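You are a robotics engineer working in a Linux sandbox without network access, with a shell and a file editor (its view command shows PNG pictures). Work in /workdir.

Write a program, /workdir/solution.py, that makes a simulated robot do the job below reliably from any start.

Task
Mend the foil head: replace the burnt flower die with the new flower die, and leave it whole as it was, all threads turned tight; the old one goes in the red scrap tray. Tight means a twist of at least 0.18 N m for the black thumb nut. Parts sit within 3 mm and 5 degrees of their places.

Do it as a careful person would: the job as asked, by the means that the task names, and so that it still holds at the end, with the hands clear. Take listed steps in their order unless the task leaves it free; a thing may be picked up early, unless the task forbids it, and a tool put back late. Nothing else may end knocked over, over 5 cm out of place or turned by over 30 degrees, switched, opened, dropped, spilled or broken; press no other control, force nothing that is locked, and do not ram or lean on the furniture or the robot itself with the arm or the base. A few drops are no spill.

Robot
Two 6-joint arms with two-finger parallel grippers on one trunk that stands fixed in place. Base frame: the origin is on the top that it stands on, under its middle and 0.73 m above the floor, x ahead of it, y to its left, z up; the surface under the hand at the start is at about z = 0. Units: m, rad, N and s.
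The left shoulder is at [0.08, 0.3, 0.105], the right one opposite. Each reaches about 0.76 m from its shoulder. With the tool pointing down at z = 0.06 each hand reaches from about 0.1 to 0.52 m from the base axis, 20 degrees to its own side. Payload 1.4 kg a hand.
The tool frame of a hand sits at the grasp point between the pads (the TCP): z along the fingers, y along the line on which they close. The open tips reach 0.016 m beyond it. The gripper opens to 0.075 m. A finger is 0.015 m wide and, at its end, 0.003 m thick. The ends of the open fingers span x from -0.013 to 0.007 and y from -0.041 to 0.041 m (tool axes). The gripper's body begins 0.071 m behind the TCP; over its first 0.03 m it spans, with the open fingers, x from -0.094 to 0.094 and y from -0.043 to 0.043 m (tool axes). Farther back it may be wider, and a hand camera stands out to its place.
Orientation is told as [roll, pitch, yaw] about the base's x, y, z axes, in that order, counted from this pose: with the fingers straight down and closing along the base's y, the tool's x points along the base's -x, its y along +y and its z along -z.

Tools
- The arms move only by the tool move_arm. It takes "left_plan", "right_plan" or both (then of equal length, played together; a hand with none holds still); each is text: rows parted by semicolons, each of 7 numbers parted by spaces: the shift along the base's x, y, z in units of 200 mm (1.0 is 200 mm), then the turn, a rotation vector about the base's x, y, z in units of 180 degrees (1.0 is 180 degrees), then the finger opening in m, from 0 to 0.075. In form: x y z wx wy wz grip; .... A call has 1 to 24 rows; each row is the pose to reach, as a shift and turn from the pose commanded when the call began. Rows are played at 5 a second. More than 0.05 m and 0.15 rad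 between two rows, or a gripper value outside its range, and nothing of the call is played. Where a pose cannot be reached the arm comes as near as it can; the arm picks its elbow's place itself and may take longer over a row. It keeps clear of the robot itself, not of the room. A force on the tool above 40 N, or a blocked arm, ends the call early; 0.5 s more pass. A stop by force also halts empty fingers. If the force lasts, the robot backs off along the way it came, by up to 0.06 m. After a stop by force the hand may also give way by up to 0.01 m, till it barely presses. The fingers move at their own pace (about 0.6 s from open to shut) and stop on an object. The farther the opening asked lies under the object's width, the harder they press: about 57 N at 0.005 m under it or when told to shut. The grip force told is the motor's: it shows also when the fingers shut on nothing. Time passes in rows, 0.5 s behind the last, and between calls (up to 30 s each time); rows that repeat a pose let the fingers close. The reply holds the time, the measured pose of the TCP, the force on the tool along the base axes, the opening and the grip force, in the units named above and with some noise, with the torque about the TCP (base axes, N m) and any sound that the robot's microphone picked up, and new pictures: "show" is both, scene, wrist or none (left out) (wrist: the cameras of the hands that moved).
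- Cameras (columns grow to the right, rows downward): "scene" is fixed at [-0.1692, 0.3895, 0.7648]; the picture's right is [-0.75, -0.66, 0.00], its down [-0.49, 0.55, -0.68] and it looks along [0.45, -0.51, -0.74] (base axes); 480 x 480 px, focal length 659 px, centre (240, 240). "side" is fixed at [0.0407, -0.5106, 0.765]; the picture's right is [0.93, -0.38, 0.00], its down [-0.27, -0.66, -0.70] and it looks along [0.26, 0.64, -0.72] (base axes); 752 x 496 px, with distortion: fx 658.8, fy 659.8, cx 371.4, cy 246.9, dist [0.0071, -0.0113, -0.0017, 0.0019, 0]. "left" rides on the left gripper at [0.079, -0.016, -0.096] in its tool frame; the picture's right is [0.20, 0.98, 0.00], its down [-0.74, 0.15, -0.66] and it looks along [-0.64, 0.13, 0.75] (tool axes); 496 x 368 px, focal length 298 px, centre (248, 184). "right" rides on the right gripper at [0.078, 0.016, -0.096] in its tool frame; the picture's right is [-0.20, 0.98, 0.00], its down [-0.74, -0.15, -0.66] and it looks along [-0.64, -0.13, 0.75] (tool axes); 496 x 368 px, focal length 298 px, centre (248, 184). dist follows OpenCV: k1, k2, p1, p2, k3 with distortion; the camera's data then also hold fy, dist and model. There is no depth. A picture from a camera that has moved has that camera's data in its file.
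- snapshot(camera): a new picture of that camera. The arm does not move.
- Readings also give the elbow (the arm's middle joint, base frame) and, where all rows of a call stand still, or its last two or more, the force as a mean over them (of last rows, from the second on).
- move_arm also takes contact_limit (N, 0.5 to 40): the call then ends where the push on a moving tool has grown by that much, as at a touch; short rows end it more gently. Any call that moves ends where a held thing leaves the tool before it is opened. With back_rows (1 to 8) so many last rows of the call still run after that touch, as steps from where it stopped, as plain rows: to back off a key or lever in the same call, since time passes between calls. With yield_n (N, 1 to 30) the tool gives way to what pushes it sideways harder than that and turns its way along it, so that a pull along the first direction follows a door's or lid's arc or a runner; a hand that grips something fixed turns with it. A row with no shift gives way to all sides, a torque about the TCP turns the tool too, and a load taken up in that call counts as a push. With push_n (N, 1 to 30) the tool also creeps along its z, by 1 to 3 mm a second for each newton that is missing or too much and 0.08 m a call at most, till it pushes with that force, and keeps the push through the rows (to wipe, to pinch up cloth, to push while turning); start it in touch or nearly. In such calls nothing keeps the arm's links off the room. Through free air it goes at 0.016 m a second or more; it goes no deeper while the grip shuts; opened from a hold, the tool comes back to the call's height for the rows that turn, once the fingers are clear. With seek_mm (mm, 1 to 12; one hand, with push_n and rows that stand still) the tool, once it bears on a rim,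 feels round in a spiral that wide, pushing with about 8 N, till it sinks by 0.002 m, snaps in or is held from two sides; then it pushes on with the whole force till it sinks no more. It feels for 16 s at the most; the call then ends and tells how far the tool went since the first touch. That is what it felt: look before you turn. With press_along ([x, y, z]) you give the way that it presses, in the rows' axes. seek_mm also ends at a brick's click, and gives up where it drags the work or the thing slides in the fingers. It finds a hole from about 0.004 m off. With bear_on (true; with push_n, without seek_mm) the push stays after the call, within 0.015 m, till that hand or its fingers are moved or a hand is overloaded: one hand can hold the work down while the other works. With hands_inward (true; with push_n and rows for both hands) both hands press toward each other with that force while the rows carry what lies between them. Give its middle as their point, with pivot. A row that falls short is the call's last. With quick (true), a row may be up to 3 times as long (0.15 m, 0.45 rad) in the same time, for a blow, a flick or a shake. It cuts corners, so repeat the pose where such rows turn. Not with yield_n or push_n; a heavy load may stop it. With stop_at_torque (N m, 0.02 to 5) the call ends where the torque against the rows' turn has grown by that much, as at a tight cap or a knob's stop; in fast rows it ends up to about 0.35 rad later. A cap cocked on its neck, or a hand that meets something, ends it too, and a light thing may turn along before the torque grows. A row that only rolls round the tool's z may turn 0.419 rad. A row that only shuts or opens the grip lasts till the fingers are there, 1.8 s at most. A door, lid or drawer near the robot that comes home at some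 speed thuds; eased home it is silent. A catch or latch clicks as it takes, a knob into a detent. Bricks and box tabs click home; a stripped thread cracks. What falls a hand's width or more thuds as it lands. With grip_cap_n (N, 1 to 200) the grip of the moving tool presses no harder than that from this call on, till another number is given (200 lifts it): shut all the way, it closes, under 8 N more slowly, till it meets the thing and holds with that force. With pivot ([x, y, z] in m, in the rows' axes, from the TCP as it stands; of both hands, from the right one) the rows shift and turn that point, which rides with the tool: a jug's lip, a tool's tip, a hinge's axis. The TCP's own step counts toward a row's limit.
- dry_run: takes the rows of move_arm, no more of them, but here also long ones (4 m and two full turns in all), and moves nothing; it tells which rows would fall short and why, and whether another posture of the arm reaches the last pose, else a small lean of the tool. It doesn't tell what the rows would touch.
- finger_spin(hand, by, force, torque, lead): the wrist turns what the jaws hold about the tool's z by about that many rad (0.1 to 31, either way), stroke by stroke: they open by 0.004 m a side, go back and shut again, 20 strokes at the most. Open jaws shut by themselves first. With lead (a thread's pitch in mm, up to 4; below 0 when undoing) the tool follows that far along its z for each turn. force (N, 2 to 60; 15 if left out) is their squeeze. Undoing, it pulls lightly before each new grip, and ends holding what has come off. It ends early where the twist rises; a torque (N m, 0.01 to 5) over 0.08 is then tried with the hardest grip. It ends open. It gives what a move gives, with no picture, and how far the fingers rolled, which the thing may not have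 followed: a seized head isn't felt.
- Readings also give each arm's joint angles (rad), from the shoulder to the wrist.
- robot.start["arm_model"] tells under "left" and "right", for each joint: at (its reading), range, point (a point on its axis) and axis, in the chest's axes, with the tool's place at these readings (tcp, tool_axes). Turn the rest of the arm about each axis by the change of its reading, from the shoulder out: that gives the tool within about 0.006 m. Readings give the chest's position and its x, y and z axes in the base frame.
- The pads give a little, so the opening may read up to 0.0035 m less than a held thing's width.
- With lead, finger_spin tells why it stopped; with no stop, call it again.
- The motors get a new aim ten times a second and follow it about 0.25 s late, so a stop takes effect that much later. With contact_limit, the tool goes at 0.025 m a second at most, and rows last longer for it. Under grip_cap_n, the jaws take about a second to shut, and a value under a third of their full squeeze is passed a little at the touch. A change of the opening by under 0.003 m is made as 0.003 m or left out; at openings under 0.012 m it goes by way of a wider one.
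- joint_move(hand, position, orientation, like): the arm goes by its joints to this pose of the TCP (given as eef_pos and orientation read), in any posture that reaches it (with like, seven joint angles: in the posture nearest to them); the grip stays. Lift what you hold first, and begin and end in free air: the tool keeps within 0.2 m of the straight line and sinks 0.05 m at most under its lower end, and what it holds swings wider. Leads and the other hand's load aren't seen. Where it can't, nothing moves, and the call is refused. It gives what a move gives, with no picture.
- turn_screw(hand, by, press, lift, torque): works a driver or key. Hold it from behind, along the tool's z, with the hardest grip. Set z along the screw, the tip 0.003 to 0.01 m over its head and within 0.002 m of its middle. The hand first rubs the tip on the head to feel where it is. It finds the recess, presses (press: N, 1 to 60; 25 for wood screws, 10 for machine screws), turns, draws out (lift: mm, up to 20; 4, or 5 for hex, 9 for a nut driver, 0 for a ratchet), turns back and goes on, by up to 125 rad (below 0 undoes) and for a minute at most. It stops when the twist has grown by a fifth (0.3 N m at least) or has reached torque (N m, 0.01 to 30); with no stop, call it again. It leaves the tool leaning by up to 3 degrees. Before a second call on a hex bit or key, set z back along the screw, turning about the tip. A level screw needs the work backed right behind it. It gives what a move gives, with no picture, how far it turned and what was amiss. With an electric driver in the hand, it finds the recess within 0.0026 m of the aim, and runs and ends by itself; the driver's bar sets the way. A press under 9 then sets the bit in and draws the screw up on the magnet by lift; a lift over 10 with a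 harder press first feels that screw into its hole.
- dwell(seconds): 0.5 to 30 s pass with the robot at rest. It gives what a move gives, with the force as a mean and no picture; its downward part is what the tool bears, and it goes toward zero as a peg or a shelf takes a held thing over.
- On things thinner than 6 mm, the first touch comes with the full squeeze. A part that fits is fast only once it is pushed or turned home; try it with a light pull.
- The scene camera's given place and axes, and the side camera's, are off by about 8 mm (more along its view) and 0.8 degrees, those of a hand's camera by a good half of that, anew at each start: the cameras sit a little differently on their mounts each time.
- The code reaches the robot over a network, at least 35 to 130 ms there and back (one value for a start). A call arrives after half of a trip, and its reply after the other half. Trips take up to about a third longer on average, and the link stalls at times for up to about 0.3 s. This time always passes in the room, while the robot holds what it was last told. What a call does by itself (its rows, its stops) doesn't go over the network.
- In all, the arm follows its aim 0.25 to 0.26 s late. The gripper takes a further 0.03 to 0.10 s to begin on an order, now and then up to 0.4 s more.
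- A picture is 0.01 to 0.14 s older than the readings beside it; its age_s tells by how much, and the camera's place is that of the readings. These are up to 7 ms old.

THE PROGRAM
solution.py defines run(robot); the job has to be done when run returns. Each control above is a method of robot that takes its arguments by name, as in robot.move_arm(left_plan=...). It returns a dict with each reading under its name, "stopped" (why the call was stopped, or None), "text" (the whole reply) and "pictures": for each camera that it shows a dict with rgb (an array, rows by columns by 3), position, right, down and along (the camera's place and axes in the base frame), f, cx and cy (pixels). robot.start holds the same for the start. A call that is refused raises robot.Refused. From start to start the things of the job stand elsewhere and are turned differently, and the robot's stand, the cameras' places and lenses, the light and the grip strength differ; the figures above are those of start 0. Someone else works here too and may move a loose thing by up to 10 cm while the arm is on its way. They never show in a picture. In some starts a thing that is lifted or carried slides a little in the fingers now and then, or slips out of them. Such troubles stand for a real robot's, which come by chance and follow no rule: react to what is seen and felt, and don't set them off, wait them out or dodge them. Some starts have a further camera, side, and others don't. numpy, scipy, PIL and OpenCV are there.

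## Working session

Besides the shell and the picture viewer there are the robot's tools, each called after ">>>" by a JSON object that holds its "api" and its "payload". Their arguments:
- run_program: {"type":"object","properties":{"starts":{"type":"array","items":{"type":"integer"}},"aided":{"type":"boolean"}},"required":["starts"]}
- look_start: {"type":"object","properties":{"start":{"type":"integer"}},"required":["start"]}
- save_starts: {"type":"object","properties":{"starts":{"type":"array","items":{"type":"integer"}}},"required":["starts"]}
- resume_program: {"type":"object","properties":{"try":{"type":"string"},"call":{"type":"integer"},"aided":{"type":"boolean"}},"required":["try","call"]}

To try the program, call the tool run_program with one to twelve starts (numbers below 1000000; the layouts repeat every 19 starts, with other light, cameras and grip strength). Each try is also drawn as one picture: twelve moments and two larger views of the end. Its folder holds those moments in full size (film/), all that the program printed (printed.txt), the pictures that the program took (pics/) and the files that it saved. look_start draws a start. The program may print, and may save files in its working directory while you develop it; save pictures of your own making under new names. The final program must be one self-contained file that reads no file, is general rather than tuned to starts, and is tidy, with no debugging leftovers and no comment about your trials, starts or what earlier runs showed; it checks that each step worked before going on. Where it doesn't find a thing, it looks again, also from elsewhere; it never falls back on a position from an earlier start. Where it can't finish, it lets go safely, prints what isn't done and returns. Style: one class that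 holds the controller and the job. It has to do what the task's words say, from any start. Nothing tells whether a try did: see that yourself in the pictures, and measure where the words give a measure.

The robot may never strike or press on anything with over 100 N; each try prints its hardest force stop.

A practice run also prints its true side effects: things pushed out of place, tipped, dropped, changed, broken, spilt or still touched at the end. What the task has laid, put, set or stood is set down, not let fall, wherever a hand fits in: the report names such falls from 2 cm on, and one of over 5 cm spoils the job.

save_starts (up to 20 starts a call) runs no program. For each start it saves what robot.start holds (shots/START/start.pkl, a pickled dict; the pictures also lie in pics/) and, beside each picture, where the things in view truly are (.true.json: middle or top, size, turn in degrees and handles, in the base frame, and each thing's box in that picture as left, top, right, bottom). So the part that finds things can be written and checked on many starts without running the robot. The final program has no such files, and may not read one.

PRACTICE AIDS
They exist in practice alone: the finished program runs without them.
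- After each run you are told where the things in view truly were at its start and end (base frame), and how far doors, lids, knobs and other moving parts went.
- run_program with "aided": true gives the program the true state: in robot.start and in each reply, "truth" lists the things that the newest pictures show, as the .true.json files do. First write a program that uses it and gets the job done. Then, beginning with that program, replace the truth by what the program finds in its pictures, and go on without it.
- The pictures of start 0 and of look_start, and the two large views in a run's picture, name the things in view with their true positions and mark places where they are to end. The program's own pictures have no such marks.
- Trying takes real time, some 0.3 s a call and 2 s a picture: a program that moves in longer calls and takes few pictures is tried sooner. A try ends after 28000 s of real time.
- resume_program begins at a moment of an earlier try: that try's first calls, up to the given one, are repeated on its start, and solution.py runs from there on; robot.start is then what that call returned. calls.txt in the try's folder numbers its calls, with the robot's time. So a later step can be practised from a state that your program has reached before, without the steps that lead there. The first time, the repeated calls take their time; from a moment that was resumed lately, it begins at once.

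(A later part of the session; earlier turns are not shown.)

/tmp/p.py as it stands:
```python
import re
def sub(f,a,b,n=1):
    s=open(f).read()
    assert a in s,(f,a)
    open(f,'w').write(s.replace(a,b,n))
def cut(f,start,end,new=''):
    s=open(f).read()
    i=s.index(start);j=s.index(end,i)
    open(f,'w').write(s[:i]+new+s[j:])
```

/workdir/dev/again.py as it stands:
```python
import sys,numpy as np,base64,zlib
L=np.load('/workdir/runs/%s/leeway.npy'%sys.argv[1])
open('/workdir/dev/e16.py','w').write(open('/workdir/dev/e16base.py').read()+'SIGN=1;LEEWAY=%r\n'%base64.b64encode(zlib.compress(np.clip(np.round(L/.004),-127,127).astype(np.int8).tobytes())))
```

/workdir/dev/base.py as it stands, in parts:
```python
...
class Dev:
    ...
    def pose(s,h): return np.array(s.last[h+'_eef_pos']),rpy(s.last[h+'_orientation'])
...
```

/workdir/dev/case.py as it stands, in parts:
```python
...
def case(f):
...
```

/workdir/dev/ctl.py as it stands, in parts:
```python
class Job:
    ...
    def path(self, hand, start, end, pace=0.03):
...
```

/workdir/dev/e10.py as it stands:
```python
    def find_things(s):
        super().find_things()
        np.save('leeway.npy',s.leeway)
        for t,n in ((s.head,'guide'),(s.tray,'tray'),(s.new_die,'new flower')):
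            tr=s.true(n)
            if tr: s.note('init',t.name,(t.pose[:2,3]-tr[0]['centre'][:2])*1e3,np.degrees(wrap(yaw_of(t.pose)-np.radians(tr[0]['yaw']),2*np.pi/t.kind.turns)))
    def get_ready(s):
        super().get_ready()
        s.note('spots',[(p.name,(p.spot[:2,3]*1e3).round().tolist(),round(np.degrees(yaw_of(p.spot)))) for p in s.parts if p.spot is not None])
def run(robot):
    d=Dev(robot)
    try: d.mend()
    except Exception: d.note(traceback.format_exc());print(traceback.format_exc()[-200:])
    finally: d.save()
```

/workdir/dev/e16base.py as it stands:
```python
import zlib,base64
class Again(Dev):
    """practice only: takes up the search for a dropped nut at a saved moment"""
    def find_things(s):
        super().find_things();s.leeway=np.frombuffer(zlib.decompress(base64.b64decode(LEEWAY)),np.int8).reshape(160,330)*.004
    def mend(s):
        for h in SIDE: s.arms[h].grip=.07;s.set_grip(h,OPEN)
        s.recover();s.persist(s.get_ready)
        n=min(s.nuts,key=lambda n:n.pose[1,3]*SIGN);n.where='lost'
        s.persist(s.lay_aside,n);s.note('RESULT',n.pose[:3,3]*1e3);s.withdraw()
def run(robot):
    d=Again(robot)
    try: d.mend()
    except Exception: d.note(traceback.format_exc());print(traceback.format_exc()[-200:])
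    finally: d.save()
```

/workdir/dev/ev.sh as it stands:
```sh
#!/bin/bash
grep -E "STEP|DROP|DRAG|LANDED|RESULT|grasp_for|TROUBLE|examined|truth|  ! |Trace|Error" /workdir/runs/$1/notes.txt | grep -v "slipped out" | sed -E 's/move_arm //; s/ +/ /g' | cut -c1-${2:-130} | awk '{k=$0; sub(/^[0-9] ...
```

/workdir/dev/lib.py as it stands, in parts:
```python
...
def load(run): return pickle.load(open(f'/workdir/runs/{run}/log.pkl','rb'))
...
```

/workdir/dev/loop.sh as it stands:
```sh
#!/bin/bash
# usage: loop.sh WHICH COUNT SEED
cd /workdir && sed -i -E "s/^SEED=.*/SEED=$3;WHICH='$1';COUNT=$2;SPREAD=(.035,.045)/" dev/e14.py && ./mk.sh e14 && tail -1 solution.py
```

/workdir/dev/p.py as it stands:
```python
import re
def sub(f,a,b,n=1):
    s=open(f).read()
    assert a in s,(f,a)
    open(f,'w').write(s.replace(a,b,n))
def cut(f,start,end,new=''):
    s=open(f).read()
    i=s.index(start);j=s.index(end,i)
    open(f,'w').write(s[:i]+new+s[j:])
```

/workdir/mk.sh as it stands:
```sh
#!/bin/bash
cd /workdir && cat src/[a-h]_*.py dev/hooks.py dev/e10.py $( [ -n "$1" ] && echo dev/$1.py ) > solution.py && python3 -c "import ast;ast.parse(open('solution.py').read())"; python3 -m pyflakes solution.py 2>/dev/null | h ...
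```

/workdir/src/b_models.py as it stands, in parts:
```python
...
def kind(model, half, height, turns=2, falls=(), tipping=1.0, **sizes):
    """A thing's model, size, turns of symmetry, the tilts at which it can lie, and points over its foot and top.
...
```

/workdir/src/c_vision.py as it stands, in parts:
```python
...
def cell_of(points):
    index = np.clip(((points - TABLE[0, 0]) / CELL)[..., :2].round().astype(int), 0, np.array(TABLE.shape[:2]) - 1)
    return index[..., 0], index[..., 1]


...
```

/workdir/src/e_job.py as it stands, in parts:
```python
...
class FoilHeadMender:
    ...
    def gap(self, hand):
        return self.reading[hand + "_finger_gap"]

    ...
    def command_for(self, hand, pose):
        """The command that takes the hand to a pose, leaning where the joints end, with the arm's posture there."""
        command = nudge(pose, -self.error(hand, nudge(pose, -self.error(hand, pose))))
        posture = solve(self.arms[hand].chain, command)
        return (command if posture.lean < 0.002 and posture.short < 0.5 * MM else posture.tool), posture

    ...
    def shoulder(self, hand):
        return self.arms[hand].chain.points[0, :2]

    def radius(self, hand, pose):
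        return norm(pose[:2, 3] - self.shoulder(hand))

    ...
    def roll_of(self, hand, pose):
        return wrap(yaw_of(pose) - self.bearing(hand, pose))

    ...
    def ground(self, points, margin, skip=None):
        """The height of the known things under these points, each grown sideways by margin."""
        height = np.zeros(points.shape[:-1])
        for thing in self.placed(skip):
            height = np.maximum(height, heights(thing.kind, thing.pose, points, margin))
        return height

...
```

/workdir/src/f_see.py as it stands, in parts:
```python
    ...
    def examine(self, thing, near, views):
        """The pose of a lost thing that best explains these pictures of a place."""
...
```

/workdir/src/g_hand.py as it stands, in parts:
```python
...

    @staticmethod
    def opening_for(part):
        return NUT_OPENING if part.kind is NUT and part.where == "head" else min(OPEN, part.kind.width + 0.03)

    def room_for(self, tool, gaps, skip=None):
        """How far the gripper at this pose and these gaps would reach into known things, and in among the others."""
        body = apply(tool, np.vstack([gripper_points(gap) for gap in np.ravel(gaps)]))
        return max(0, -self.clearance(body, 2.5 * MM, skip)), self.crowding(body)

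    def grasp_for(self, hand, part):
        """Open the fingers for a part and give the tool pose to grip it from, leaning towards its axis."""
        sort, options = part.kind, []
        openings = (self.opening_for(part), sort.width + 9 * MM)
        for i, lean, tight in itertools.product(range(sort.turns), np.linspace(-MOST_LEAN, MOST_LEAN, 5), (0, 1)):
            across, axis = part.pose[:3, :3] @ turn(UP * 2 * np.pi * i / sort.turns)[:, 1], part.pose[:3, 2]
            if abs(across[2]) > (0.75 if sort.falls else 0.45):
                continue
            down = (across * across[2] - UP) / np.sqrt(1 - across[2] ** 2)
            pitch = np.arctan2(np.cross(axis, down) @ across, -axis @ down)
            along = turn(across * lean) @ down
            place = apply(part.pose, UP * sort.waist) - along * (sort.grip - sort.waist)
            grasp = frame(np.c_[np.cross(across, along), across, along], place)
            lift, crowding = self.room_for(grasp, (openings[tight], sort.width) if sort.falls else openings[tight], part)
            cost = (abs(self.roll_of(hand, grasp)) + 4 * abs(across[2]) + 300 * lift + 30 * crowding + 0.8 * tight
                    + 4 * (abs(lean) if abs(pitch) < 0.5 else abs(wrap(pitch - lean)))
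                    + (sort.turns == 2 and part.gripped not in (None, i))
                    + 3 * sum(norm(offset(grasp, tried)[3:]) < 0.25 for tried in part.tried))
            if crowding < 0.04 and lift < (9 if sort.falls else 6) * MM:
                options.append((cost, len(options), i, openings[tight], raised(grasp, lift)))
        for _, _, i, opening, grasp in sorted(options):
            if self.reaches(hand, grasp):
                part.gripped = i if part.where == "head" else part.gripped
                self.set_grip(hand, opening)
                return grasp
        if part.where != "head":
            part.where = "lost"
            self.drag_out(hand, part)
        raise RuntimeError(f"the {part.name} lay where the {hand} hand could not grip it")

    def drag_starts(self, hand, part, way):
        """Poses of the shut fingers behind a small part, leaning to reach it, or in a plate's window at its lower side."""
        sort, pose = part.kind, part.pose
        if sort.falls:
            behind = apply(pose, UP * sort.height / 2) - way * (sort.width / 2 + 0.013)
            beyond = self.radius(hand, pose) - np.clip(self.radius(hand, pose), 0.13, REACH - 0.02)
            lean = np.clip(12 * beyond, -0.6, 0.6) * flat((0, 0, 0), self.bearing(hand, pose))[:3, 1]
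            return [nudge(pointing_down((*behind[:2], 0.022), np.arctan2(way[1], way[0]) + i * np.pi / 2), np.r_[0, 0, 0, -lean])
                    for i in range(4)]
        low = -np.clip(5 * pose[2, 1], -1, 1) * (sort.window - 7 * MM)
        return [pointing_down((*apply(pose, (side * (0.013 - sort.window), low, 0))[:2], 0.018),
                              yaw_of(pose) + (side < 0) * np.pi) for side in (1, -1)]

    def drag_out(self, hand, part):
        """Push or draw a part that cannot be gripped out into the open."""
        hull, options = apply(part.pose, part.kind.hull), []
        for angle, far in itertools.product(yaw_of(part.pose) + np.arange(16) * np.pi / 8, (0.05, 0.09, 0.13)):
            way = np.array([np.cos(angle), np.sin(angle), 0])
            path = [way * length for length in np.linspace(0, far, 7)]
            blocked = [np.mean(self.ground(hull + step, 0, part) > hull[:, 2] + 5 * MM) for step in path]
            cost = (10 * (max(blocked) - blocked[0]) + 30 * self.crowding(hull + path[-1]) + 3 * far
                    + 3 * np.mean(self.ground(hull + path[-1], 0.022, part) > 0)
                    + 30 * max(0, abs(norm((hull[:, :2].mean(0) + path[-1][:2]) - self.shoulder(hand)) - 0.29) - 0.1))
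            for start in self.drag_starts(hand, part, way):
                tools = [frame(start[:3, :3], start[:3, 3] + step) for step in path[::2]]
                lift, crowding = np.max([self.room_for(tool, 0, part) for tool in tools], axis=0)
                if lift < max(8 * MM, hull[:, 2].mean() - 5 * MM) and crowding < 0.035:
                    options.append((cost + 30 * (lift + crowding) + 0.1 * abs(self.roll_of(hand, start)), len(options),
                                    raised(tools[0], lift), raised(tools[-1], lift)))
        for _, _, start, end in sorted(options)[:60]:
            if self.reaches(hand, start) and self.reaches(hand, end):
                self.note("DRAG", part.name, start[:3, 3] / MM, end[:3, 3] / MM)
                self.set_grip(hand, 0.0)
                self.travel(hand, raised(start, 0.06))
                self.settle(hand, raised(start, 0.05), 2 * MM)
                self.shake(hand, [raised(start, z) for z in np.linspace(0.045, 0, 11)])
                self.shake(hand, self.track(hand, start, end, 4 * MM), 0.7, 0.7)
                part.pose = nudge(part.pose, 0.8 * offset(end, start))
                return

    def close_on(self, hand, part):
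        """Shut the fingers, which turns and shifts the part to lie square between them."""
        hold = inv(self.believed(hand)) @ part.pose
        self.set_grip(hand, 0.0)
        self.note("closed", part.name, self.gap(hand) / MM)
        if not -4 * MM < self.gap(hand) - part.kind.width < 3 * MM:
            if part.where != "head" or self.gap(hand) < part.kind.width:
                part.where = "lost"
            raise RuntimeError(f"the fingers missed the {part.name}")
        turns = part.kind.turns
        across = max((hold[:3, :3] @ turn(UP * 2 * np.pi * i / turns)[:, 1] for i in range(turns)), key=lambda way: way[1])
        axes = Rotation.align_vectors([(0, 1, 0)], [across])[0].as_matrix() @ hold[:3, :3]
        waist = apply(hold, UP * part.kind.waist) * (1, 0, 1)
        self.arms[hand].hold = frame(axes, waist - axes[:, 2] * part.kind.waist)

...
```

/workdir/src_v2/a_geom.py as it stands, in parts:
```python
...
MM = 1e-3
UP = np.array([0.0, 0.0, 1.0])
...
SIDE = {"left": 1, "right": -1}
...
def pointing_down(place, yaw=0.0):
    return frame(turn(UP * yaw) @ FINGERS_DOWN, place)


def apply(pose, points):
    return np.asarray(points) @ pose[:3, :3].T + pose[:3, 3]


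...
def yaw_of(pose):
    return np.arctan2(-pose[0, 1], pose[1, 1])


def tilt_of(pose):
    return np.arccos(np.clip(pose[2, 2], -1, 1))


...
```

```bash
cd /workdir/dev && ls ../runs/031_start62/case*; cat > /tmp/t.py <<'E'
__name__='x';exec(open('/workdir/dev/case.py').read())
import collections
f=sorted(glob.glob('/workdir/runs/031_start62/case*.pkl'))[-1]
s,thing,near,vs,true=case(f);b=s.examine(thing,near,vs);thing.pose=b.pose
print(b.pose[:3,3],b.pose[:3,2],s.leeway[cell_of(b.pose[:3,3])])
part=thing
for hand in SIDE:
  print(hand,s.radius(hand,part.pose))
  for angle in np.radians([180,150,210,120,240]):
    way=np.array([np.cos(angle),np.sin(angle),0])
    for st in s.drag_starts(hand,part,way):
        c,p=s.command_for(hand,st)
        print(round(np.degrees(angle)),np.round(s.room_for(st,0,part),3),'short %.1f lean %.2f roll %.2f'%(p.short*1e3,p.lean,s.roll_of(hand,st)),round(180-np.degrees(tilt_of(st))))
  break
im=np.clip(128+s.leeway*1500,0,255).astype(np.uint8);im[abs(s.leeway)<.005]=0;im[cell_of(b.pose[:3,3])]=255
cv2.imwrite('/tmp/m.png',cv2.resize(im[::-1,::-1],None,fx=3,fy=3,interpolation=0))
E
python3 /tmp/t.py
```

```text
../runs/031_start62/case038.pkl
../runs/031_start62/case044.pkl
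../runs/031_start62/case050.pkl
../runs/031_start62/case056.pkl
../runs/031_start62/case062.pkl
../runs/031_start62/case068.pkl
../runs/031_start62/case074.pkl
[ 0.42723878 -0.01681887  0.01167328] [0.36594421 0.9306303  0.00347428] 0.008
left 0.48494861959569613
180 [0.    0.052] short 0.6 lean 0.36 roll -2.58 34
180 [0.    0.048] short 0.0 lean 0.00 roll -0.82 34
180 [0.013 0.052] short 0.0 lean 0.00 roll 0.56 34
180 [0.    0.052] short 0.2 lean 0.12 roll 2.32 34
150 [0.001 0.052] short 1.5 lean 0.82 roll -3.02 34
150 [0.013 0.052] short 0.0 lean 0.00 roll -1.37 34
150 [0.012 0.052] short 0.0 lean 0.00 roll 0.13 34
150 [0.    0.052] short 0.0 lean 0.00 roll 1.77 34
210 [0.022 0.048] short 0.0 lean 0.00 roll -2.04 34
210 [0.    0.044] short 0.0 lean 0.00 roll -0.35 34
210 [0.004 0.048] short 0.0 lean 0.00 roll 1.10 34
210 [0.025 0.044] short 1.1 lean 0.58 roll 2.79 34
120 [0.028 0.036] short 1.2 lean 0.65 roll 2.86 34
120 [0.032 0.04 ] short 0.0 lean 0.00 roll -1.97 34
120 [0.018 0.044] short 0.0 lean 0.00 roll -0.28 34
120 [0.004 0.04 ] short 0.0 lean 0.00 roll 1.17 34
240 [0.017 0.036] short 0.0 lean 0.00 roll -1.42 34
240 [0.013 0.036] short 0.0 lean 0.00 roll 0.08 34
240 [0.    0.032] short 0.0 lean 0.00 roll 1.72 34
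240 [0.013 0.036] short 1.6 lean 0.85 roll -3.06 34
```

View /workdir/runs/031_start62/film.png

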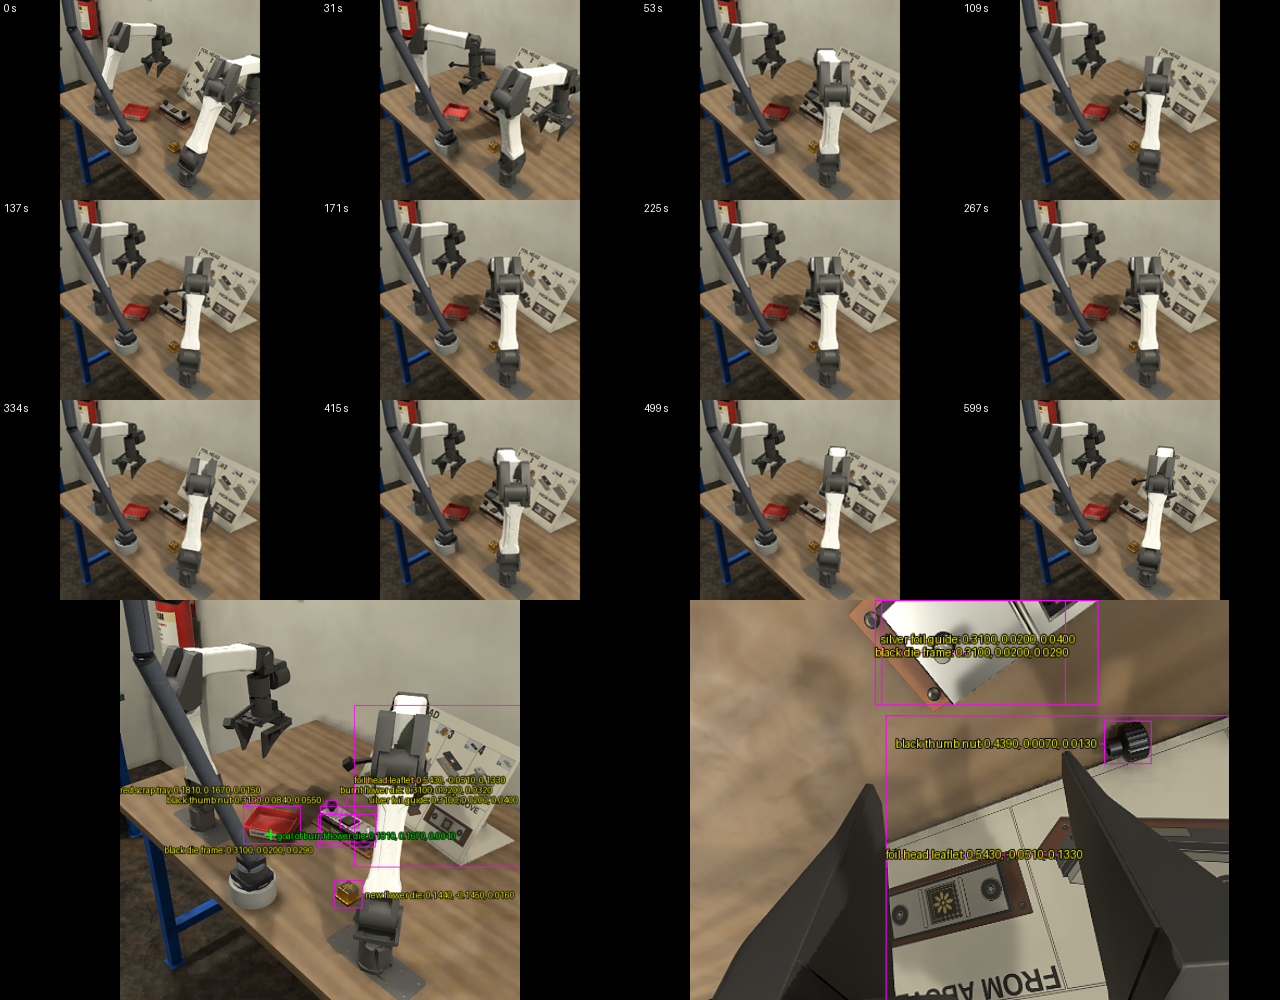

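```bash
cd /workdir && python3 dev/again.py 030_start66; ./mk.sh e16
```

```text
(no output)
```

>>> {"api": "resume_program", "payload": {"try": "030_start66", "call": 450, "aided": true}}

```text
start 66: the program ran to its end; ended at 1379 s after 88 calls; force stops 0; side effects: none; picture: runs/032_start66/film.png
truly, at the start (base frame, m): new flower die middle [0.382, -0.137, 0.016], turned 27.0 degrees; black die frame middle [0.26, -0.13, 0.029], turned -90.0 degrees; silver foil guide middle [0.26, -0.13, 0.04], turned -90.0 degrees; black thumb nut middle [0.26, -0.066, 0.055], turned -90.0 degrees; black thumb nut middle [0.26, -0.194, 0.055], turned -90.0 degrees; burnt flower die middle [0.26, -0.13, 0.032], turned -90.0 degrees; scrap top [0.215, 0.124, 0.004], turned -60.0 degrees; red scrap tray middle [0.215, 0.124, 0.015], turned -60.0 degrees; foil head leaflet middle [0.552, -0.047, 0.133], turned -83.0 degrees; white mouth seal middle [0.3, -0.695, 0.006], turned 90.0 degrees
truly, at the end (base frame, m): new flower die middle [0.382, -0.137, 0.016], turned 27.0 degrees; black die frame middle [0.26, -0.13, 0.029], turned -90.0 degrees; silver foil guide middle [0.26, -0.13, 0.04], turned -90.0 degrees; black thumb nut middle [0.26, -0.066, 0.055], turned -90.0 degrees; black thumb nut middle [0.133, -0.236, 0.011], turned 103.0 degrees; burnt flower die middle [0.26, -0.13, 0.032], turned -90.0 degrees; scrap top [0.215, 0.124, 0.004], turned -60.0 degrees; red scrap tray middle [0.215, 0.124, 0.015], turned -60.0 degrees; foil head leaflet middle [0.552, -0.047, 0.133], turned -83.0 degrees
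Mishap: the thumb nut lay where the right hand could not grip it.
Mishap: the thumb nut lay where the right hand could not grip it.
Mishap: the thumb nut lay where the right hand could not grip it.
Mishap: the thumb nut lay where the right hand could not grip it.
Mishap: the thumb nut lay where the right hand could not grip it.
Mishap: the thumb nut lay where the right hand could not grip it.
Mishap: the thumb nut lay where the right hand could not grip it.
le "solution.py", line 1225, in grasp_for
    raise RuntimeError(f"the {part.name} lay where the {hand} hand could not grip it")
RuntimeError: the thumb nut lay where the right hand could not grip it
```

```bash
cd /workdir && python3 - <<'E'
exec(open('/workdir/dev/p.py').read())
g='src/g_hand.py'
cut(g,'    def drag_starts','    def drag_out','''    @staticmethod
    def drag_starts(part, way):
        """Poses of the shut fingers behind a small part, or in a plate's window at its lower side."""
        sort, pose = part.kind, part.pose
        if sort.falls:
            behind = apply(pose, UP * sort.height / 2) - way * (sort.width / 2 + 0.013)
            return [pointing_down((*behind[:2], 0.022), np.arctan2(way[1], way[0]) + i * np.pi / 2) for i in range(4)]
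        low = -np.clip(5 * pose[2, 1], -1, 1) * (sort.window - 7 * MM)
        return [pointing_down((*apply(pose, (side * (0.013 - sort.window), low, 0))[:2], 0.018),
                              yaw_of(pose) + (side < 0) * np.pi) for side in (1, -1)]

''')
sub(g,"self.drag_starts(hand, part, way)","self.drag_starts(part, way)")
sub(g,"""                    + 3 * np.mean(self.ground(hull + path[-1], 0.022, part) > 0)
                    + 30 * max(0, abs(norm((hull[:, :2].mean(0) + path[-1][:2]) - self.shoulder(hand)) - 0.29) - 0.1))""","""                    + 3 * np.mean(self.ground(hull + path[-1], 0.022, part) > 0))""")
E
dev/loop.sh guide 6 3
```

```text
SEED=3;WHICH='guide';COUNT=6;SPREAD=(.035,.045)
```

>>> {"api": "run_program", "payload": {"starts": [73,74,67,68], "aided": true}}

```text
start 73: the program ran to its end; ended at 828 s after 328 calls; force stops 0; side effects: none; picture: runs/033_start73/film.png
truly, at the start (base frame, m): new flower die middle [0.216, -0.17, 0.016], turned -11.0 degrees; black die frame middle [0.26, 0.02, 0.029], turned -90.0 degrees; silver foil guide middle [0.26, 0.02, 0.04], turned -90.0 degrees; black thumb nut middle [0.26, 0.084, 0.055], turned -90.0 degrees; black thumb nut middle [0.26, -0.044, 0.055], turned -90.0 degrees; burnt flower die middle [0.26, 0.02, 0.032], turned -90.0 degrees; scrap top [0.162, -0.027, 0.004], turned 91.0 degrees; foil head leaflet middle [0.51, 0.099, 0.133], turned -101.0 degrees; orange shoulder ring middle [0.205, -0.565, 0.007], turned 90.0 degrees; silvered glass liner middle [0.315, -0.64, 0.078], turned 90.0 degrees; red scrap tray middle [0.162, -0.027, 0.015], turned 91.0 degrees; black liner cushion middle [0.205, -0.655, 0.01], turned 90.0 degrees
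truly, at the end (base frame, m): new flower die middle [0.216, -0.17, 0.016], turned -11.0 degrees; black die frame middle [0.26, 0.02, 0.029], turned -90.0 degrees; silver foil guide middle [0.297, -0.265, 0.006], turned -90.0 degrees; black thumb nut middle [0.172, 0.093, 0.011], turned -84.0 degrees; black thumb nut middle [0.296, -0.147, 0.011], turned -103.0 degrees; burnt flower die middle [0.26, 0.02, 0.032], turned -90.0 degrees; scrap top [0.162, -0.027, 0.004], turned 91.0 degrees; white mouth seal middle [0.3, -0.545, 0.006], turned 90.0 degrees; orange shoulder ring middle [0.205, -0.565, 0.007], turned 90.0 degrees; silvered glass liner middle [0.315, -0.64, 0.078], turned 90.0 degrees; red scrap tray middle [0.162, -0.027, 0.015], turned 91.0 degrees; foil head leaflet middle [0.513, 0.099, 0.133], turned -100.0 degrees
180:FAIL12 177:FAIL38

start 74: the program ran to its end; ended at 1206 s after 536 calls; force stops 0; side effects: none; picture: runs/033_start74/film.png
truly, at the start (base frame, m): new flower die middle [0.198, -0.213, 0.016], turned -85.0 degrees; black die frame middle [0.26, -0.03, 0.029], turned -90.0 degrees; silver foil guide middle [0.26, -0.03, 0.04], turned -90.0 degrees; black thumb nut middle [0.26, 0.034, 0.055], turned -90.0 degrees; black thumb nut middle [0.26, -0.094, 0.055], turned -90.0 degrees; burnt flower die middle [0.26, -0.03, 0.032], turned -90.0 degrees; scrap top [0.269, 0.221, 0.004], turned -85.0 degrees; red scrap tray middle [0.269, 0.221, 0.015], turned -85.0 degrees; white mouth seal middle [0.3, -0.595, 0.006], turned 90.0 degrees; foil head leaflet middle [0.489, -0.03, 0.133], turned -105.0 degrees; orange shoulder ring middle [0.205, -0.615, 0.007], turned 90.0 degrees; silvered glass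 liner middle [0.315, -0.69, 0.078], turned 90.0 degrees; black liner cushion middle [0.205, -0.705, 0.01], turned 90.0 degrees
truly, at the end (base frame, m): new flower die middle [0.198, -0.213, 0.016], turned -85.0 degrees; black die frame middle [0.26, -0.03, 0.029], turned -90.0 degrees; silver foil guide middle [0.335, -0.06, 0.006], turned -89.0 degrees; black thumb nut middle [0.361, 0.286, 0.011], turned -22.0 degrees; black thumb nut middle [0.153, 0.111, 0.011], turned -29.0 degrees; burnt flower die middle [0.26, -0.03, 0.032], turned -90.0 degrees; scrap top [0.269, 0.221, 0.004], turned -85.0 degrees; red scrap tray middle [0.269, 0.221, 0.015], turned -85.0 degrees; white mouth seal middle [0.3, -0.595, 0.006], turned 90.0 degrees; orange shoulder ring middle [0.205, -0.615, 0.007], turned 90.0 degrees; foil head leaflet middle [0.491, -0.03, 0.133], turned -105.0 degrees; silvered glass liner middle [0.315, -0.69, 0.078], turned 90.0 degrees; black liner cushion middle [0.205, -0.705, 0.01], turned 90.0 degrees
7:29 14:33 0:10 180:FAIL10 9:38 0:11

start 67: the program ran to its end; ended at 1257 s after 531 calls; force stops 0; side effects: none; picture: runs/033_start67/film.png
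truly, at the start (base frame, m): new flower die middle [0.208, -0.187, 0.016], turned 3.0 degrees; black die frame middle [0.26, 0.02, 0.029], turned -90.0 degrees; silver foil guide middle [0.26, 0.02, 0.04], turned -90.0 degrees; black thumb nut middle [0.26, 0.084, 0.055], turned -90.0 degrees; black thumb nut middle [0.26, -0.044, 0.055], turned -90.0 degrees; burnt flower die middle [0.26, 0.02, 0.032], turned -90.0 degrees; scrap top [0.253, 0.255, 0.004], turned -74.0 degrees; red scrap tray middle [0.253, 0.255, 0.015], turned -74.0 degrees; foil head leaflet middle [0.562, 0.152, 0.133], turned -92.0 degrees; white mouth seal middle [0.3, -0.545, 0.006], turned 90.0 degrees; orange shoulder ring middle [0.205, -0.565, 0.007], turned 90.0 degrees; silvered glass liner middle [0.315, -0.64, 0.078], turned 90.0 degrees; black liner cushion middle [0.205, -0.655, 0.01], turned 90.0 degrees
truly, at the end (base frame, m): new flower die middle [0.208, -0.187, 0.016], turned 3.0 degrees; black die frame middle [0.261, 0.02, 0.029], turned -90.0 degrees; silver foil guide middle [0.185, 0.02, 0.006], turned -89.0 degrees; black thumb nut middle [0.177, 0.15, 0.011], turned -111.0 degrees; black thumb nut middle [0.348, -0.09, 0.011], turned -93.0 degrees; burnt flower die middle [0.26, 0.02, 0.032], turned -90.0 degrees; scrap top [0.251, 0.259, 0.004], turned -75.0 degrees; red scrap tray middle [0.251, 0.259, 0.015], turned -75.0 degrees; foil head leaflet middle [0.562, 0.152, 0.133], turned -92.0 degrees
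46:47 0:13 0:34 180:FAIL11 132:FAIL62

start 68: the program ran to its end; ended at 1207 s after 518 calls; force stops 0; side effects: none; picture: runs/033_start68/film.png
truly, at the start (base frame, m): new flower die middle [0.316, -0.271, 0.016], turned -102.0 degrees; black die frame middle [0.31, 0.02, 0.029], turned -90.0 degrees; silver foil guide middle [0.31, 0.02, 0.04], turned -90.0 degrees; black thumb nut middle [0.31, 0.084, 0.055], turned -90.0 degrees; black thumb nut middle [0.31, -0.044, 0.055], turned -90.0 degrees; burnt flower die middle [0.31, 0.02, 0.032], turned -90.0 degrees; scrap top [0.332, 0.27, 0.004], turned -69.0 degrees; red scrap tray middle [0.332, 0.27, 0.015], turned -69.0 degrees; foil head leaflet middle [0.535, 0.132, 0.133], turned -88.0 degrees; white mouth seal middle [0.35, -0.545, 0.006], turned 90.0 degrees; black liner cushion middle [0.255, -0.655, 0.01], turned 90.0 degrees
truly, at the end (base frame, m): new flower die middle [0.316, -0.271, 0.016], turned -102.0 degrees; black die frame middle [0.31, 0.02, 0.029], turned -90.0 degrees; silver foil guide middle [0.386, -0.156, 0.006], turned 60.0 degrees; black thumb nut middle [0.29, 0.16, 0.013], turned -42.0 degrees; black thumb nut middle [0.309, -0.136, 0.011], turned -75.0 degrees; burnt flower die middle [0.31, 0.02, 0.032], turned -90.0 degrees; scrap top [0.204, 0.069, 0.004], turned 168.0 degrees; orange shoulder ring middle [0.255, -0.565, 0.007], turned 90.0 degrees; white mouth seal middle [0.35, -0.545, 0.006], turned 90.0 degrees; red scrap tray middle [0.204, 0.069, 0.015], turned 168.0 degrees; foil head leaflet middle [0.535, 0.132, 0.133], turned -88.0 degrees; silvered glass liner middle [0.365, -0.64, 0.078], turned 90.0 degrees; black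 liner cushion middle [0.255, -0.655, 0.01], turned 90.0 degrees
x 42:23 9:31 10:31 2:31 16:33
```

```bash
cd /workdir && bash dev/ev.sh 033_start68 160 | grep -v truth | head -24; python3 - <<'E'
import pickle
L=pickle.load(open('/workdir/runs/033_start68/log.pkl','rb'));last=None
for i,(c,k,o) in enumerate(L):
    t=[(t.get('centre'),t.get('yaw'),t.get('tilt')) for t in o.get('truth') or [] if t['name']=='red scrap tray']
    if t and t!=last: print(i,t);last=t
E
```

```text
258 ! left stopped in row 8 (left hand): the held thing left the tool; the commanded pose is now the measured one []
267 examined foil guide 2433 15 1.05 3 [283.8 343.9 1.0] 1.68
281 DROP foil guide [265.4 89.5 73.8]
286 LANDED ([0.258, 0.077, 0.022], 42)
292 examined foil guide 2388 9 0.828 3 [262.9 73.5 19.6] 41.8
292 DRAG foil guide [252.6 81.9 18.0] [205.9 64.1 18.0]
298 TROUBLE the foil guide lay where the left hand could not grip it
306 examined foil guide 569 12 0.907 3 [229.7 64.6 1.7] 1.09
309 RESULT True 23 ([0.231, 0.068, 0.006], 0)
323 DROP foil guide [311.9 50.2 73.0]
329 LANDED ([0.305, 0.046, 0.061], 9)
335 examined foil guide 2489 12 0.951 3 [306.8 44.2 55.9] 9.25
335 grasp_for left part tilt 9.25 lean 3.62 left 8.51 roll -1.13 r 0.357
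337 grasp_for left part tilt 8.73 lean 3.54 left 7.99 roll -1.13 r 0.356
339 grasp_for left part tilt 8.69 lean 3.17 left 8.09 roll -1.13 r 0.357
360 RESULT True 31 ([0.27, 0.378, 0.006], 0)
375 DROP foil guide [305.8 70.2 75.8]
381 LANDED ([0.299, 0.086, 0.045], 10)
387 examined foil guide 2486 12 0.904 3 [300.8 82.2 40.4] 10.6
387 grasp_for left part tilt 10.6 lean 0.437 left 10.6 roll -0.944 r 0.324
389 grasp_for left part tilt 11 lean 2.77 left 10.6 roll -0.934 r 0.324
391 grasp_for left part tilt 10.3 lean 0.866 left 10.2 roll -0.941 r 0.325
412 RESULT True 31 ([0.275, 0.381, 0.006], 0)
427 DROP foil guide [278.9 73.9 76.5]
0 [([0.332, 0.27, 0.015], -69.0, 0)]
258 [([0.334, 0.266, 0.015], -68.0, 0)]
277 [([0.332, 0.271, 0.018], -67.0, 3)]
278 [([0.334, 0.271, 0.034], -67.0, 3)]
280 [([0.186, 0.054, 0.088], -162.0, 2)]
281 [([0.186, 0.055, 0.088], -163.0, 2)]
282 [([0.168, 0.059, 0.015], -174.0, 0)]
297 [([0.152, 0.058, 0.015], -179.0, 0)]
298 [([0.145, 0.057, 0.015], 180.0, 0)]
320 [([0.145, 0.056, 0.016], 180.0, 1)]
321 [([0.146, 0.054, 0.028], 180.0, 1)]
323 [([0.223, 0.065, 0.087], 164.0, 0)]
324 [([0.205, 0.067, 0.018], 167.0, 3)]
428 [([0.205, 0.068, 0.018], 167.0, 2)]
450 [([0.204, 0.068, 0.018], 167.0, 3)]
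480 [([0.204, 0.069, 0.015], 168.0, 0)]
```

View /workdir/runs/033_start68/film.png

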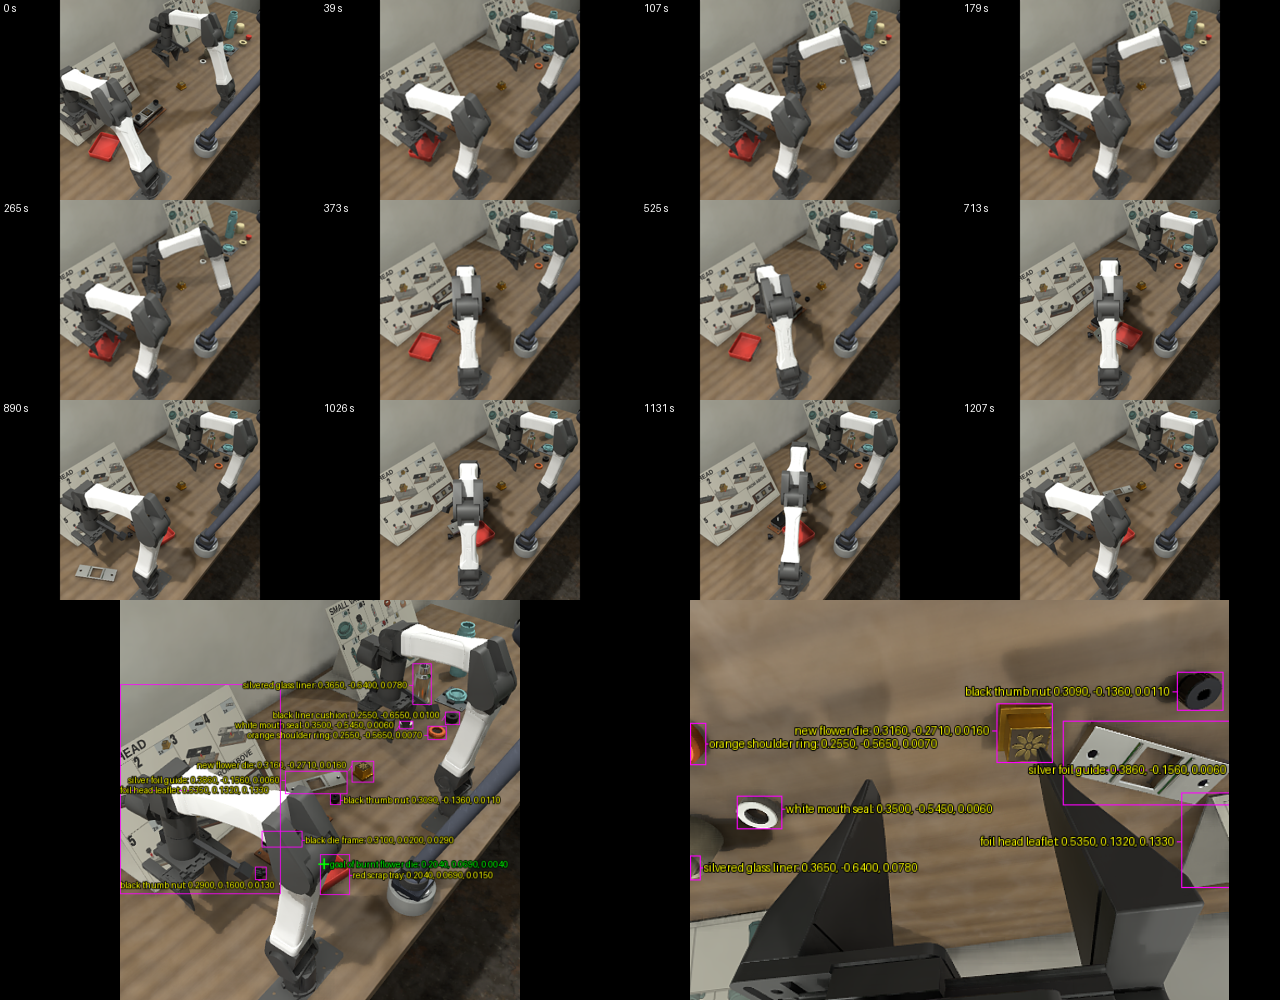

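```bash
cd /workdir && grep -h " closed " runs/0{19,2,3}*/notes.txt 2>/dev/null | awk '{k=$3" "$4; v=int($5*2)/2; c[k" "v]++} END{for(x in c) print x, c[x]}' | sort -k1,2 -k3n | awk '{printf "%s; ", $0}'; echo; awk '$1>=268 && $1<=279' runs/033_start68/notes.txt | cut -c1-140
```

```text
burnt die 0 1; burnt die 31.5 24; burnt die 32 2; die frame 57 12; die frame 57.5 21; foil guide 51 41; foil guide 51.5 68; foil guide 54 2; new die 31.5 27; new die 32 1; thumb nut 0 5; thumb nut 24 237; thumb nut 24.5 1296; thumb nut 25 183; thumb nut 29 3; thumb nut 29.5 2; thumb nut 39.5 1; 
268 travel left [283.8 343.9 76.8] top 119 miss [0.2 0.9 1.5 0.5 0.1 0.1]
269 part foil guide 0.755 0.755 284 [-0.4 -0.2 0.3 0.5 0.8 0.0]
270 travel left [283.4 343.7 46.8] top 75.2 miss [2.8 1.8 1.2 0.6 -0.5 -0.5]
271 part foil guide 0.81 0.81 297 [0.5 -0.4 -0.1 -0.4 0.5 -0.0]
272 travel left [283.9 343.4 43.8] top 45.7 miss [-1.2 0.8 -0.4 0.3 0.6 0.3]
274 settle left [-1.1 -0.6 -1.8 -0.3 -0.2 0.2]
275 part foil guide 0.768 0.768 288 [0.7 -0.6 -0.3 -0.2 0.4 -0.0]
276 grasp [-1.2 0.3 0.2 -0.2 -0.1 0.4]
277 closed foil guide 54.2
279 hold foil guide 0.816 288 [0.3 1.5 0.3 -0.3 0.5 0.0] [-0.7 1.5 22.3]
```

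```bash
cd /workdir && python3 - <<'E'
exec(open('/workdir/dev/p.py').read())
g='src/g_hand.py'
sub(g,'''            lift, crowding = self.room_for(grasp, (openings[tight], sort.width) if sort.falls else openings[tight], part)
''','''            lift, crowding = self.room_for(grasp, np.linspace(openings[tight], sort.width, 1 if seated else 3), part)
''')
sub(g,'''        sort, options = part.kind, []
        openings''','''        sort, seated, options = part.kind, part.where == "head", []
        openings''')
sub(g,'''part.gripped = i if part.where == "head" else part.gripped''','''part.gripped = i if seated else part.gripped''')
sub(g,'''        if part.where != "head":
            part.where = "lost"
            self.drag_out''','''        if not seated:
            part.where = "lost"
            self.drag_out''')
sub(g,"if not -4 * MM < self.gap(hand) - part.kind.width < 3 * MM:","if not -4 * MM < self.gap(hand) - part.kind.width < 1.7 * MM:")
E
dev/loop.sh die 6 4
```

```text
SEED=4;WHICH='die';COUNT=6;SPREAD=(.035,.045)
```

>>> {"api": "run_program", "payload": {"starts": [69,70,71,72], "aided": true}}

```text
start 69: the program ran to its end; ended at 1119 s after 531 calls; force stops 1, the hardest at 48 N; side effects: dh nut0 is still touched; picture: runs/034_start69/film.png
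truly, at the start (base frame, m): new flower die middle [0.402, 0.008, 0.016], turned -39.0 degrees; black die frame middle [0.26, -0.08, 0.029], turned -90.0 degrees; silver foil guide middle [0.26, -0.08, 0.04], turned -90.0 degrees; black thumb nut middle [0.26, -0.016, 0.055], turned -90.0 degrees; black thumb nut middle [0.26, -0.144, 0.055], turned -90.0 degrees; burnt flower die middle [0.26, -0.08, 0.032], turned -90.0 degrees; scrap top [0.148, 0.152, 0.004], turned -125.0 degrees; foil head leaflet middle [0.561, -0.05, 0.133], turned -89.0 degrees; red scrap tray middle [0.148, 0.152, 0.015], turned -125.0 degrees; white mouth seal middle [0.3, -0.645, 0.006], turned 90.0 degrees; orange shoulder ring middle [0.205, -0.665, 0.007], turned 90.0 degrees
truly, at the end (base frame, m): new flower die middle [0.302, 0.132, 0.019], turned 78.0 degrees; black die frame middle [0.26, -0.08, 0.029], turned -90.0 degrees; silver foil guide middle [0.26, -0.08, 0.04], turned -90.0 degrees; black thumb nut middle [0.26, -0.016, 0.055], turned -89.0 degrees; black thumb nut middle [0.26, -0.144, 0.055], turned -90.0 degrees; burnt flower die middle [0.26, -0.08, 0.032], turned -90.0 degrees; scrap top [0.148, 0.152, 0.004], turned -125.0 degrees; red scrap tray middle [0.148, 0.152, 0.015], turned -125.0 degrees; foil head leaflet middle [0.562, -0.05, 0.133], turned -89.0 degrees; white mouth seal middle [0.3, -0.645, 0.006], turned 90.0 degrees; orange shoulder ring middle [0.205, -0.665, 0.007], turned 90.0 degrees; silvered glass liner middle [0.315, -0.74, 0.078], turned 90.0 degrees
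^^^^^^^^^^^^^^^^^^^^^^^^^^^^^^^^
  File "solution.py", line 796, in settle
    raise RuntimeError(f"something is in the way of the {hand} hand")
RuntimeError: something is in the way of the left hand

102:FAIL163 x

start 70: the program ran to its end; ended at 226 s after 127 calls; force stops 0; side effects: none; picture: runs/034_start70/film.png
truly, at the start (base frame, m): new flower die middle [0.163, 0.147, 0.016], turned -36.0 degrees; black die frame middle [0.31, 0.07, 0.029], turned -90.0 degrees; silver foil guide middle [0.31, 0.07, 0.04], turned -90.0 degrees; black thumb nut middle [0.31, 0.134, 0.055], turned -90.0 degrees; black thumb nut middle [0.31, 0.006, 0.055], turned -90.0 degrees; burnt flower die middle [0.31, 0.07, 0.032], turned -90.0 degrees; scrap top [0.241, 0.268, 0.004], turned -65.0 degrees; red scrap tray middle [0.241, 0.268, 0.015], turned -65.0 degrees; white mouth seal middle [0.35, -0.495, 0.006], turned 90.0 degrees; foil head leaflet middle [0.485, 0.066, 0.133], turned -90.0 degrees; orange shoulder ring middle [0.255, -0.515, 0.007], turned 90.0 degrees
truly, at the end (base frame, m): new flower die middle [0.2, 0.135, 0.016], turned -61.0 degrees; black die frame middle [0.31, 0.07, 0.029], turned -90.0 degrees; silver foil guide middle [0.31, 0.07, 0.04], turned -90.0 degrees; black thumb nut middle [0.31, 0.134, 0.055], turned -90.0 degrees; black thumb nut middle [0.31, 0.006, 0.055], turned -90.0 degrees; burnt flower die middle [0.31, 0.07, 0.032], turned -90.0 degrees; scrap top [0.241, 0.268, 0.004], turned -65.0 degrees; red scrap tray middle [0.241, 0.268, 0.015], turned -65.0 degrees; orange shoulder ring middle [0.255, -0.515, 0.007], turned 90.0 degrees; white mouth seal middle [0.35, -0.495, 0.006],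 turned 90.0 degrees; foil head leaflet middle [0.485, 0.066, 0.133], turned -90.0 degrees; silvered glass liner middle [0.365, -0.59, 0.078], turned 90.0 degrees
^^^^^^^^^^^^^^^^^^^^
  File "solution.py", line 860, in travel
    raise RuntimeError(f"the {hand} hand did not get to where it was sent")
RuntimeError: the left hand did not get to where it was sent

180:FAIL40 x

start 71: the program ran to its end; ended at 1139 s after 567 calls; force stops 0; side effects: dh die is still touched; picture: runs/034_start71/film.png
truly, at the start (base frame, m): new flower die middle [0.25, -0.29, 0.016], turned -31.0 degrees; black die frame middle [0.26, -0.13, 0.029], turned -90.0 degrees; silver foil guide middle [0.26, -0.13, 0.04], turned -90.0 degrees; black thumb nut middle [0.26, -0.066, 0.055], turned -90.0 degrees; black thumb nut middle [0.26, -0.194, 0.055], turned -90.0 degrees; burnt flower die middle [0.26, -0.13, 0.032], turned -90.0 degrees; scrap top [0.315, 0.071, 0.004], turned -56.0 degrees; red scrap tray middle [0.315, 0.071, 0.015], turned -56.0 degrees; foil head leaflet middle [0.564, -0.03, 0.133], turned -91.0 degrees; white mouth seal middle [0.3, -0.695, 0.006], turned 90.0 degrees
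truly, at the end (base frame, m): new flower die middle [0.142, -0.132, 0.016], turned 36.0 degrees; black die frame middle [0.26, -0.13, 0.029], turned -90.0 degrees; silver foil guide middle [0.26, -0.13, 0.04], turned -90.0 degrees; black thumb nut middle [0.26, -0.066, 0.055], turned -90.0 degrees; black thumb nut middle [0.26, -0.194, 0.055], turned -90.0 degrees; burnt flower die middle [0.26, -0.13, 0.032], turned -90.0 degrees; scrap top [0.315, 0.071, 0.004], turned -56.0 degrees; red scrap tray middle [0.315, 0.071, 0.015], turned -56.0 degrees; foil head leaflet middle [0.574, -0.029, 0.133], turned -89.0 degrees
se_on(hand, part)
    ~~~~~~~~~~~~~^^^^^^^^^^^^
  File "solution.py", line 1272, in close_on
    raise RuntimeError(f"the fingers missed the {part.name}")
RuntimeError: the fingers missed the new die

92:39 102:39 180:FAIL187 x

start 72: the program ran to its end; ended at 923 s after 512 calls; force stops 0; side effects: dh die is still touched; picture: runs/034_start72/film.png
truly, at the start (base frame, m): new flower die middle [0.136, -0.128, 0.016], turned 165.0 degrees; black die frame middle [0.31, 0.02, 0.029], turned -90.0 degrees; silver foil guide middle [0.31, 0.02, 0.04], turned -90.0 degrees; black thumb nut middle [0.31, 0.084, 0.055], turned -90.0 degrees; black thumb nut middle [0.31, -0.044, 0.055], turned -90.0 degrees; burnt flower die middle [0.31, 0.02, 0.032], turned -90.0 degrees; scrap top [0.176, 0.199, 0.004], turned -99.0 degrees; red scrap tray middle [0.176, 0.199, 0.015], turned -99.0 degrees; white mouth seal middle [0.35, -0.545, 0.006], turned 90.0 degrees; foil head leaflet middle [0.5, -0.001, 0.133], turned -90.0 degrees; orange shoulder ring middle [0.255, -0.565, 0.007], turned 90.0 degrees; silvered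 glass liner middle [0.365, -0.64, 0.078], turned 90.0 degrees; black liner cushion middle [0.255, -0.655, 0.01], turned 90.0 degrees
truly, at the end (base frame, m): new flower die middle [0.199, 0.008, 0.016], turned 3.0 degrees; black die frame middle [0.31, 0.02, 0.029], turned -90.0 degrees; silver foil guide middle [0.31, 0.02, 0.04], turned -90.0 degrees; black thumb nut middle [0.31, 0.084, 0.055], turned -90.0 degrees; black thumb nut middle [0.31, -0.044, 0.055], turned -90.0 degrees; burnt flower die middle [0.31, 0.02, 0.032], turned -90.0 degrees; red scrap tray middle [0.176, 0.199, 0.015], turned -99.0 degrees; orange shoulder ring middle [0.255, -0.565, 0.007], turned 90.0 degrees; white mouth seal middle [0.35, -0.545, 0.006], turned 90.0 degrees; foil head leaflet middle [0.5, -0.001, 0.133], turned -90.0 degrees; silvered glass liner middle [0.365, -0.64, 0.078], turned 90.0 degrees; black liner cushion middle [0.255, -0.655, 0.01], turned 90.0 degrees
se_on(hand, part)
    ~~~~~~~~~~~~~^^^^^^^^^^^^
  File "solution.py", line 1272, in close_on
    raise RuntimeError(f"the fingers missed the {part.name}")
RuntimeError: the fingers missed the new die

180:FAIL239 x
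```

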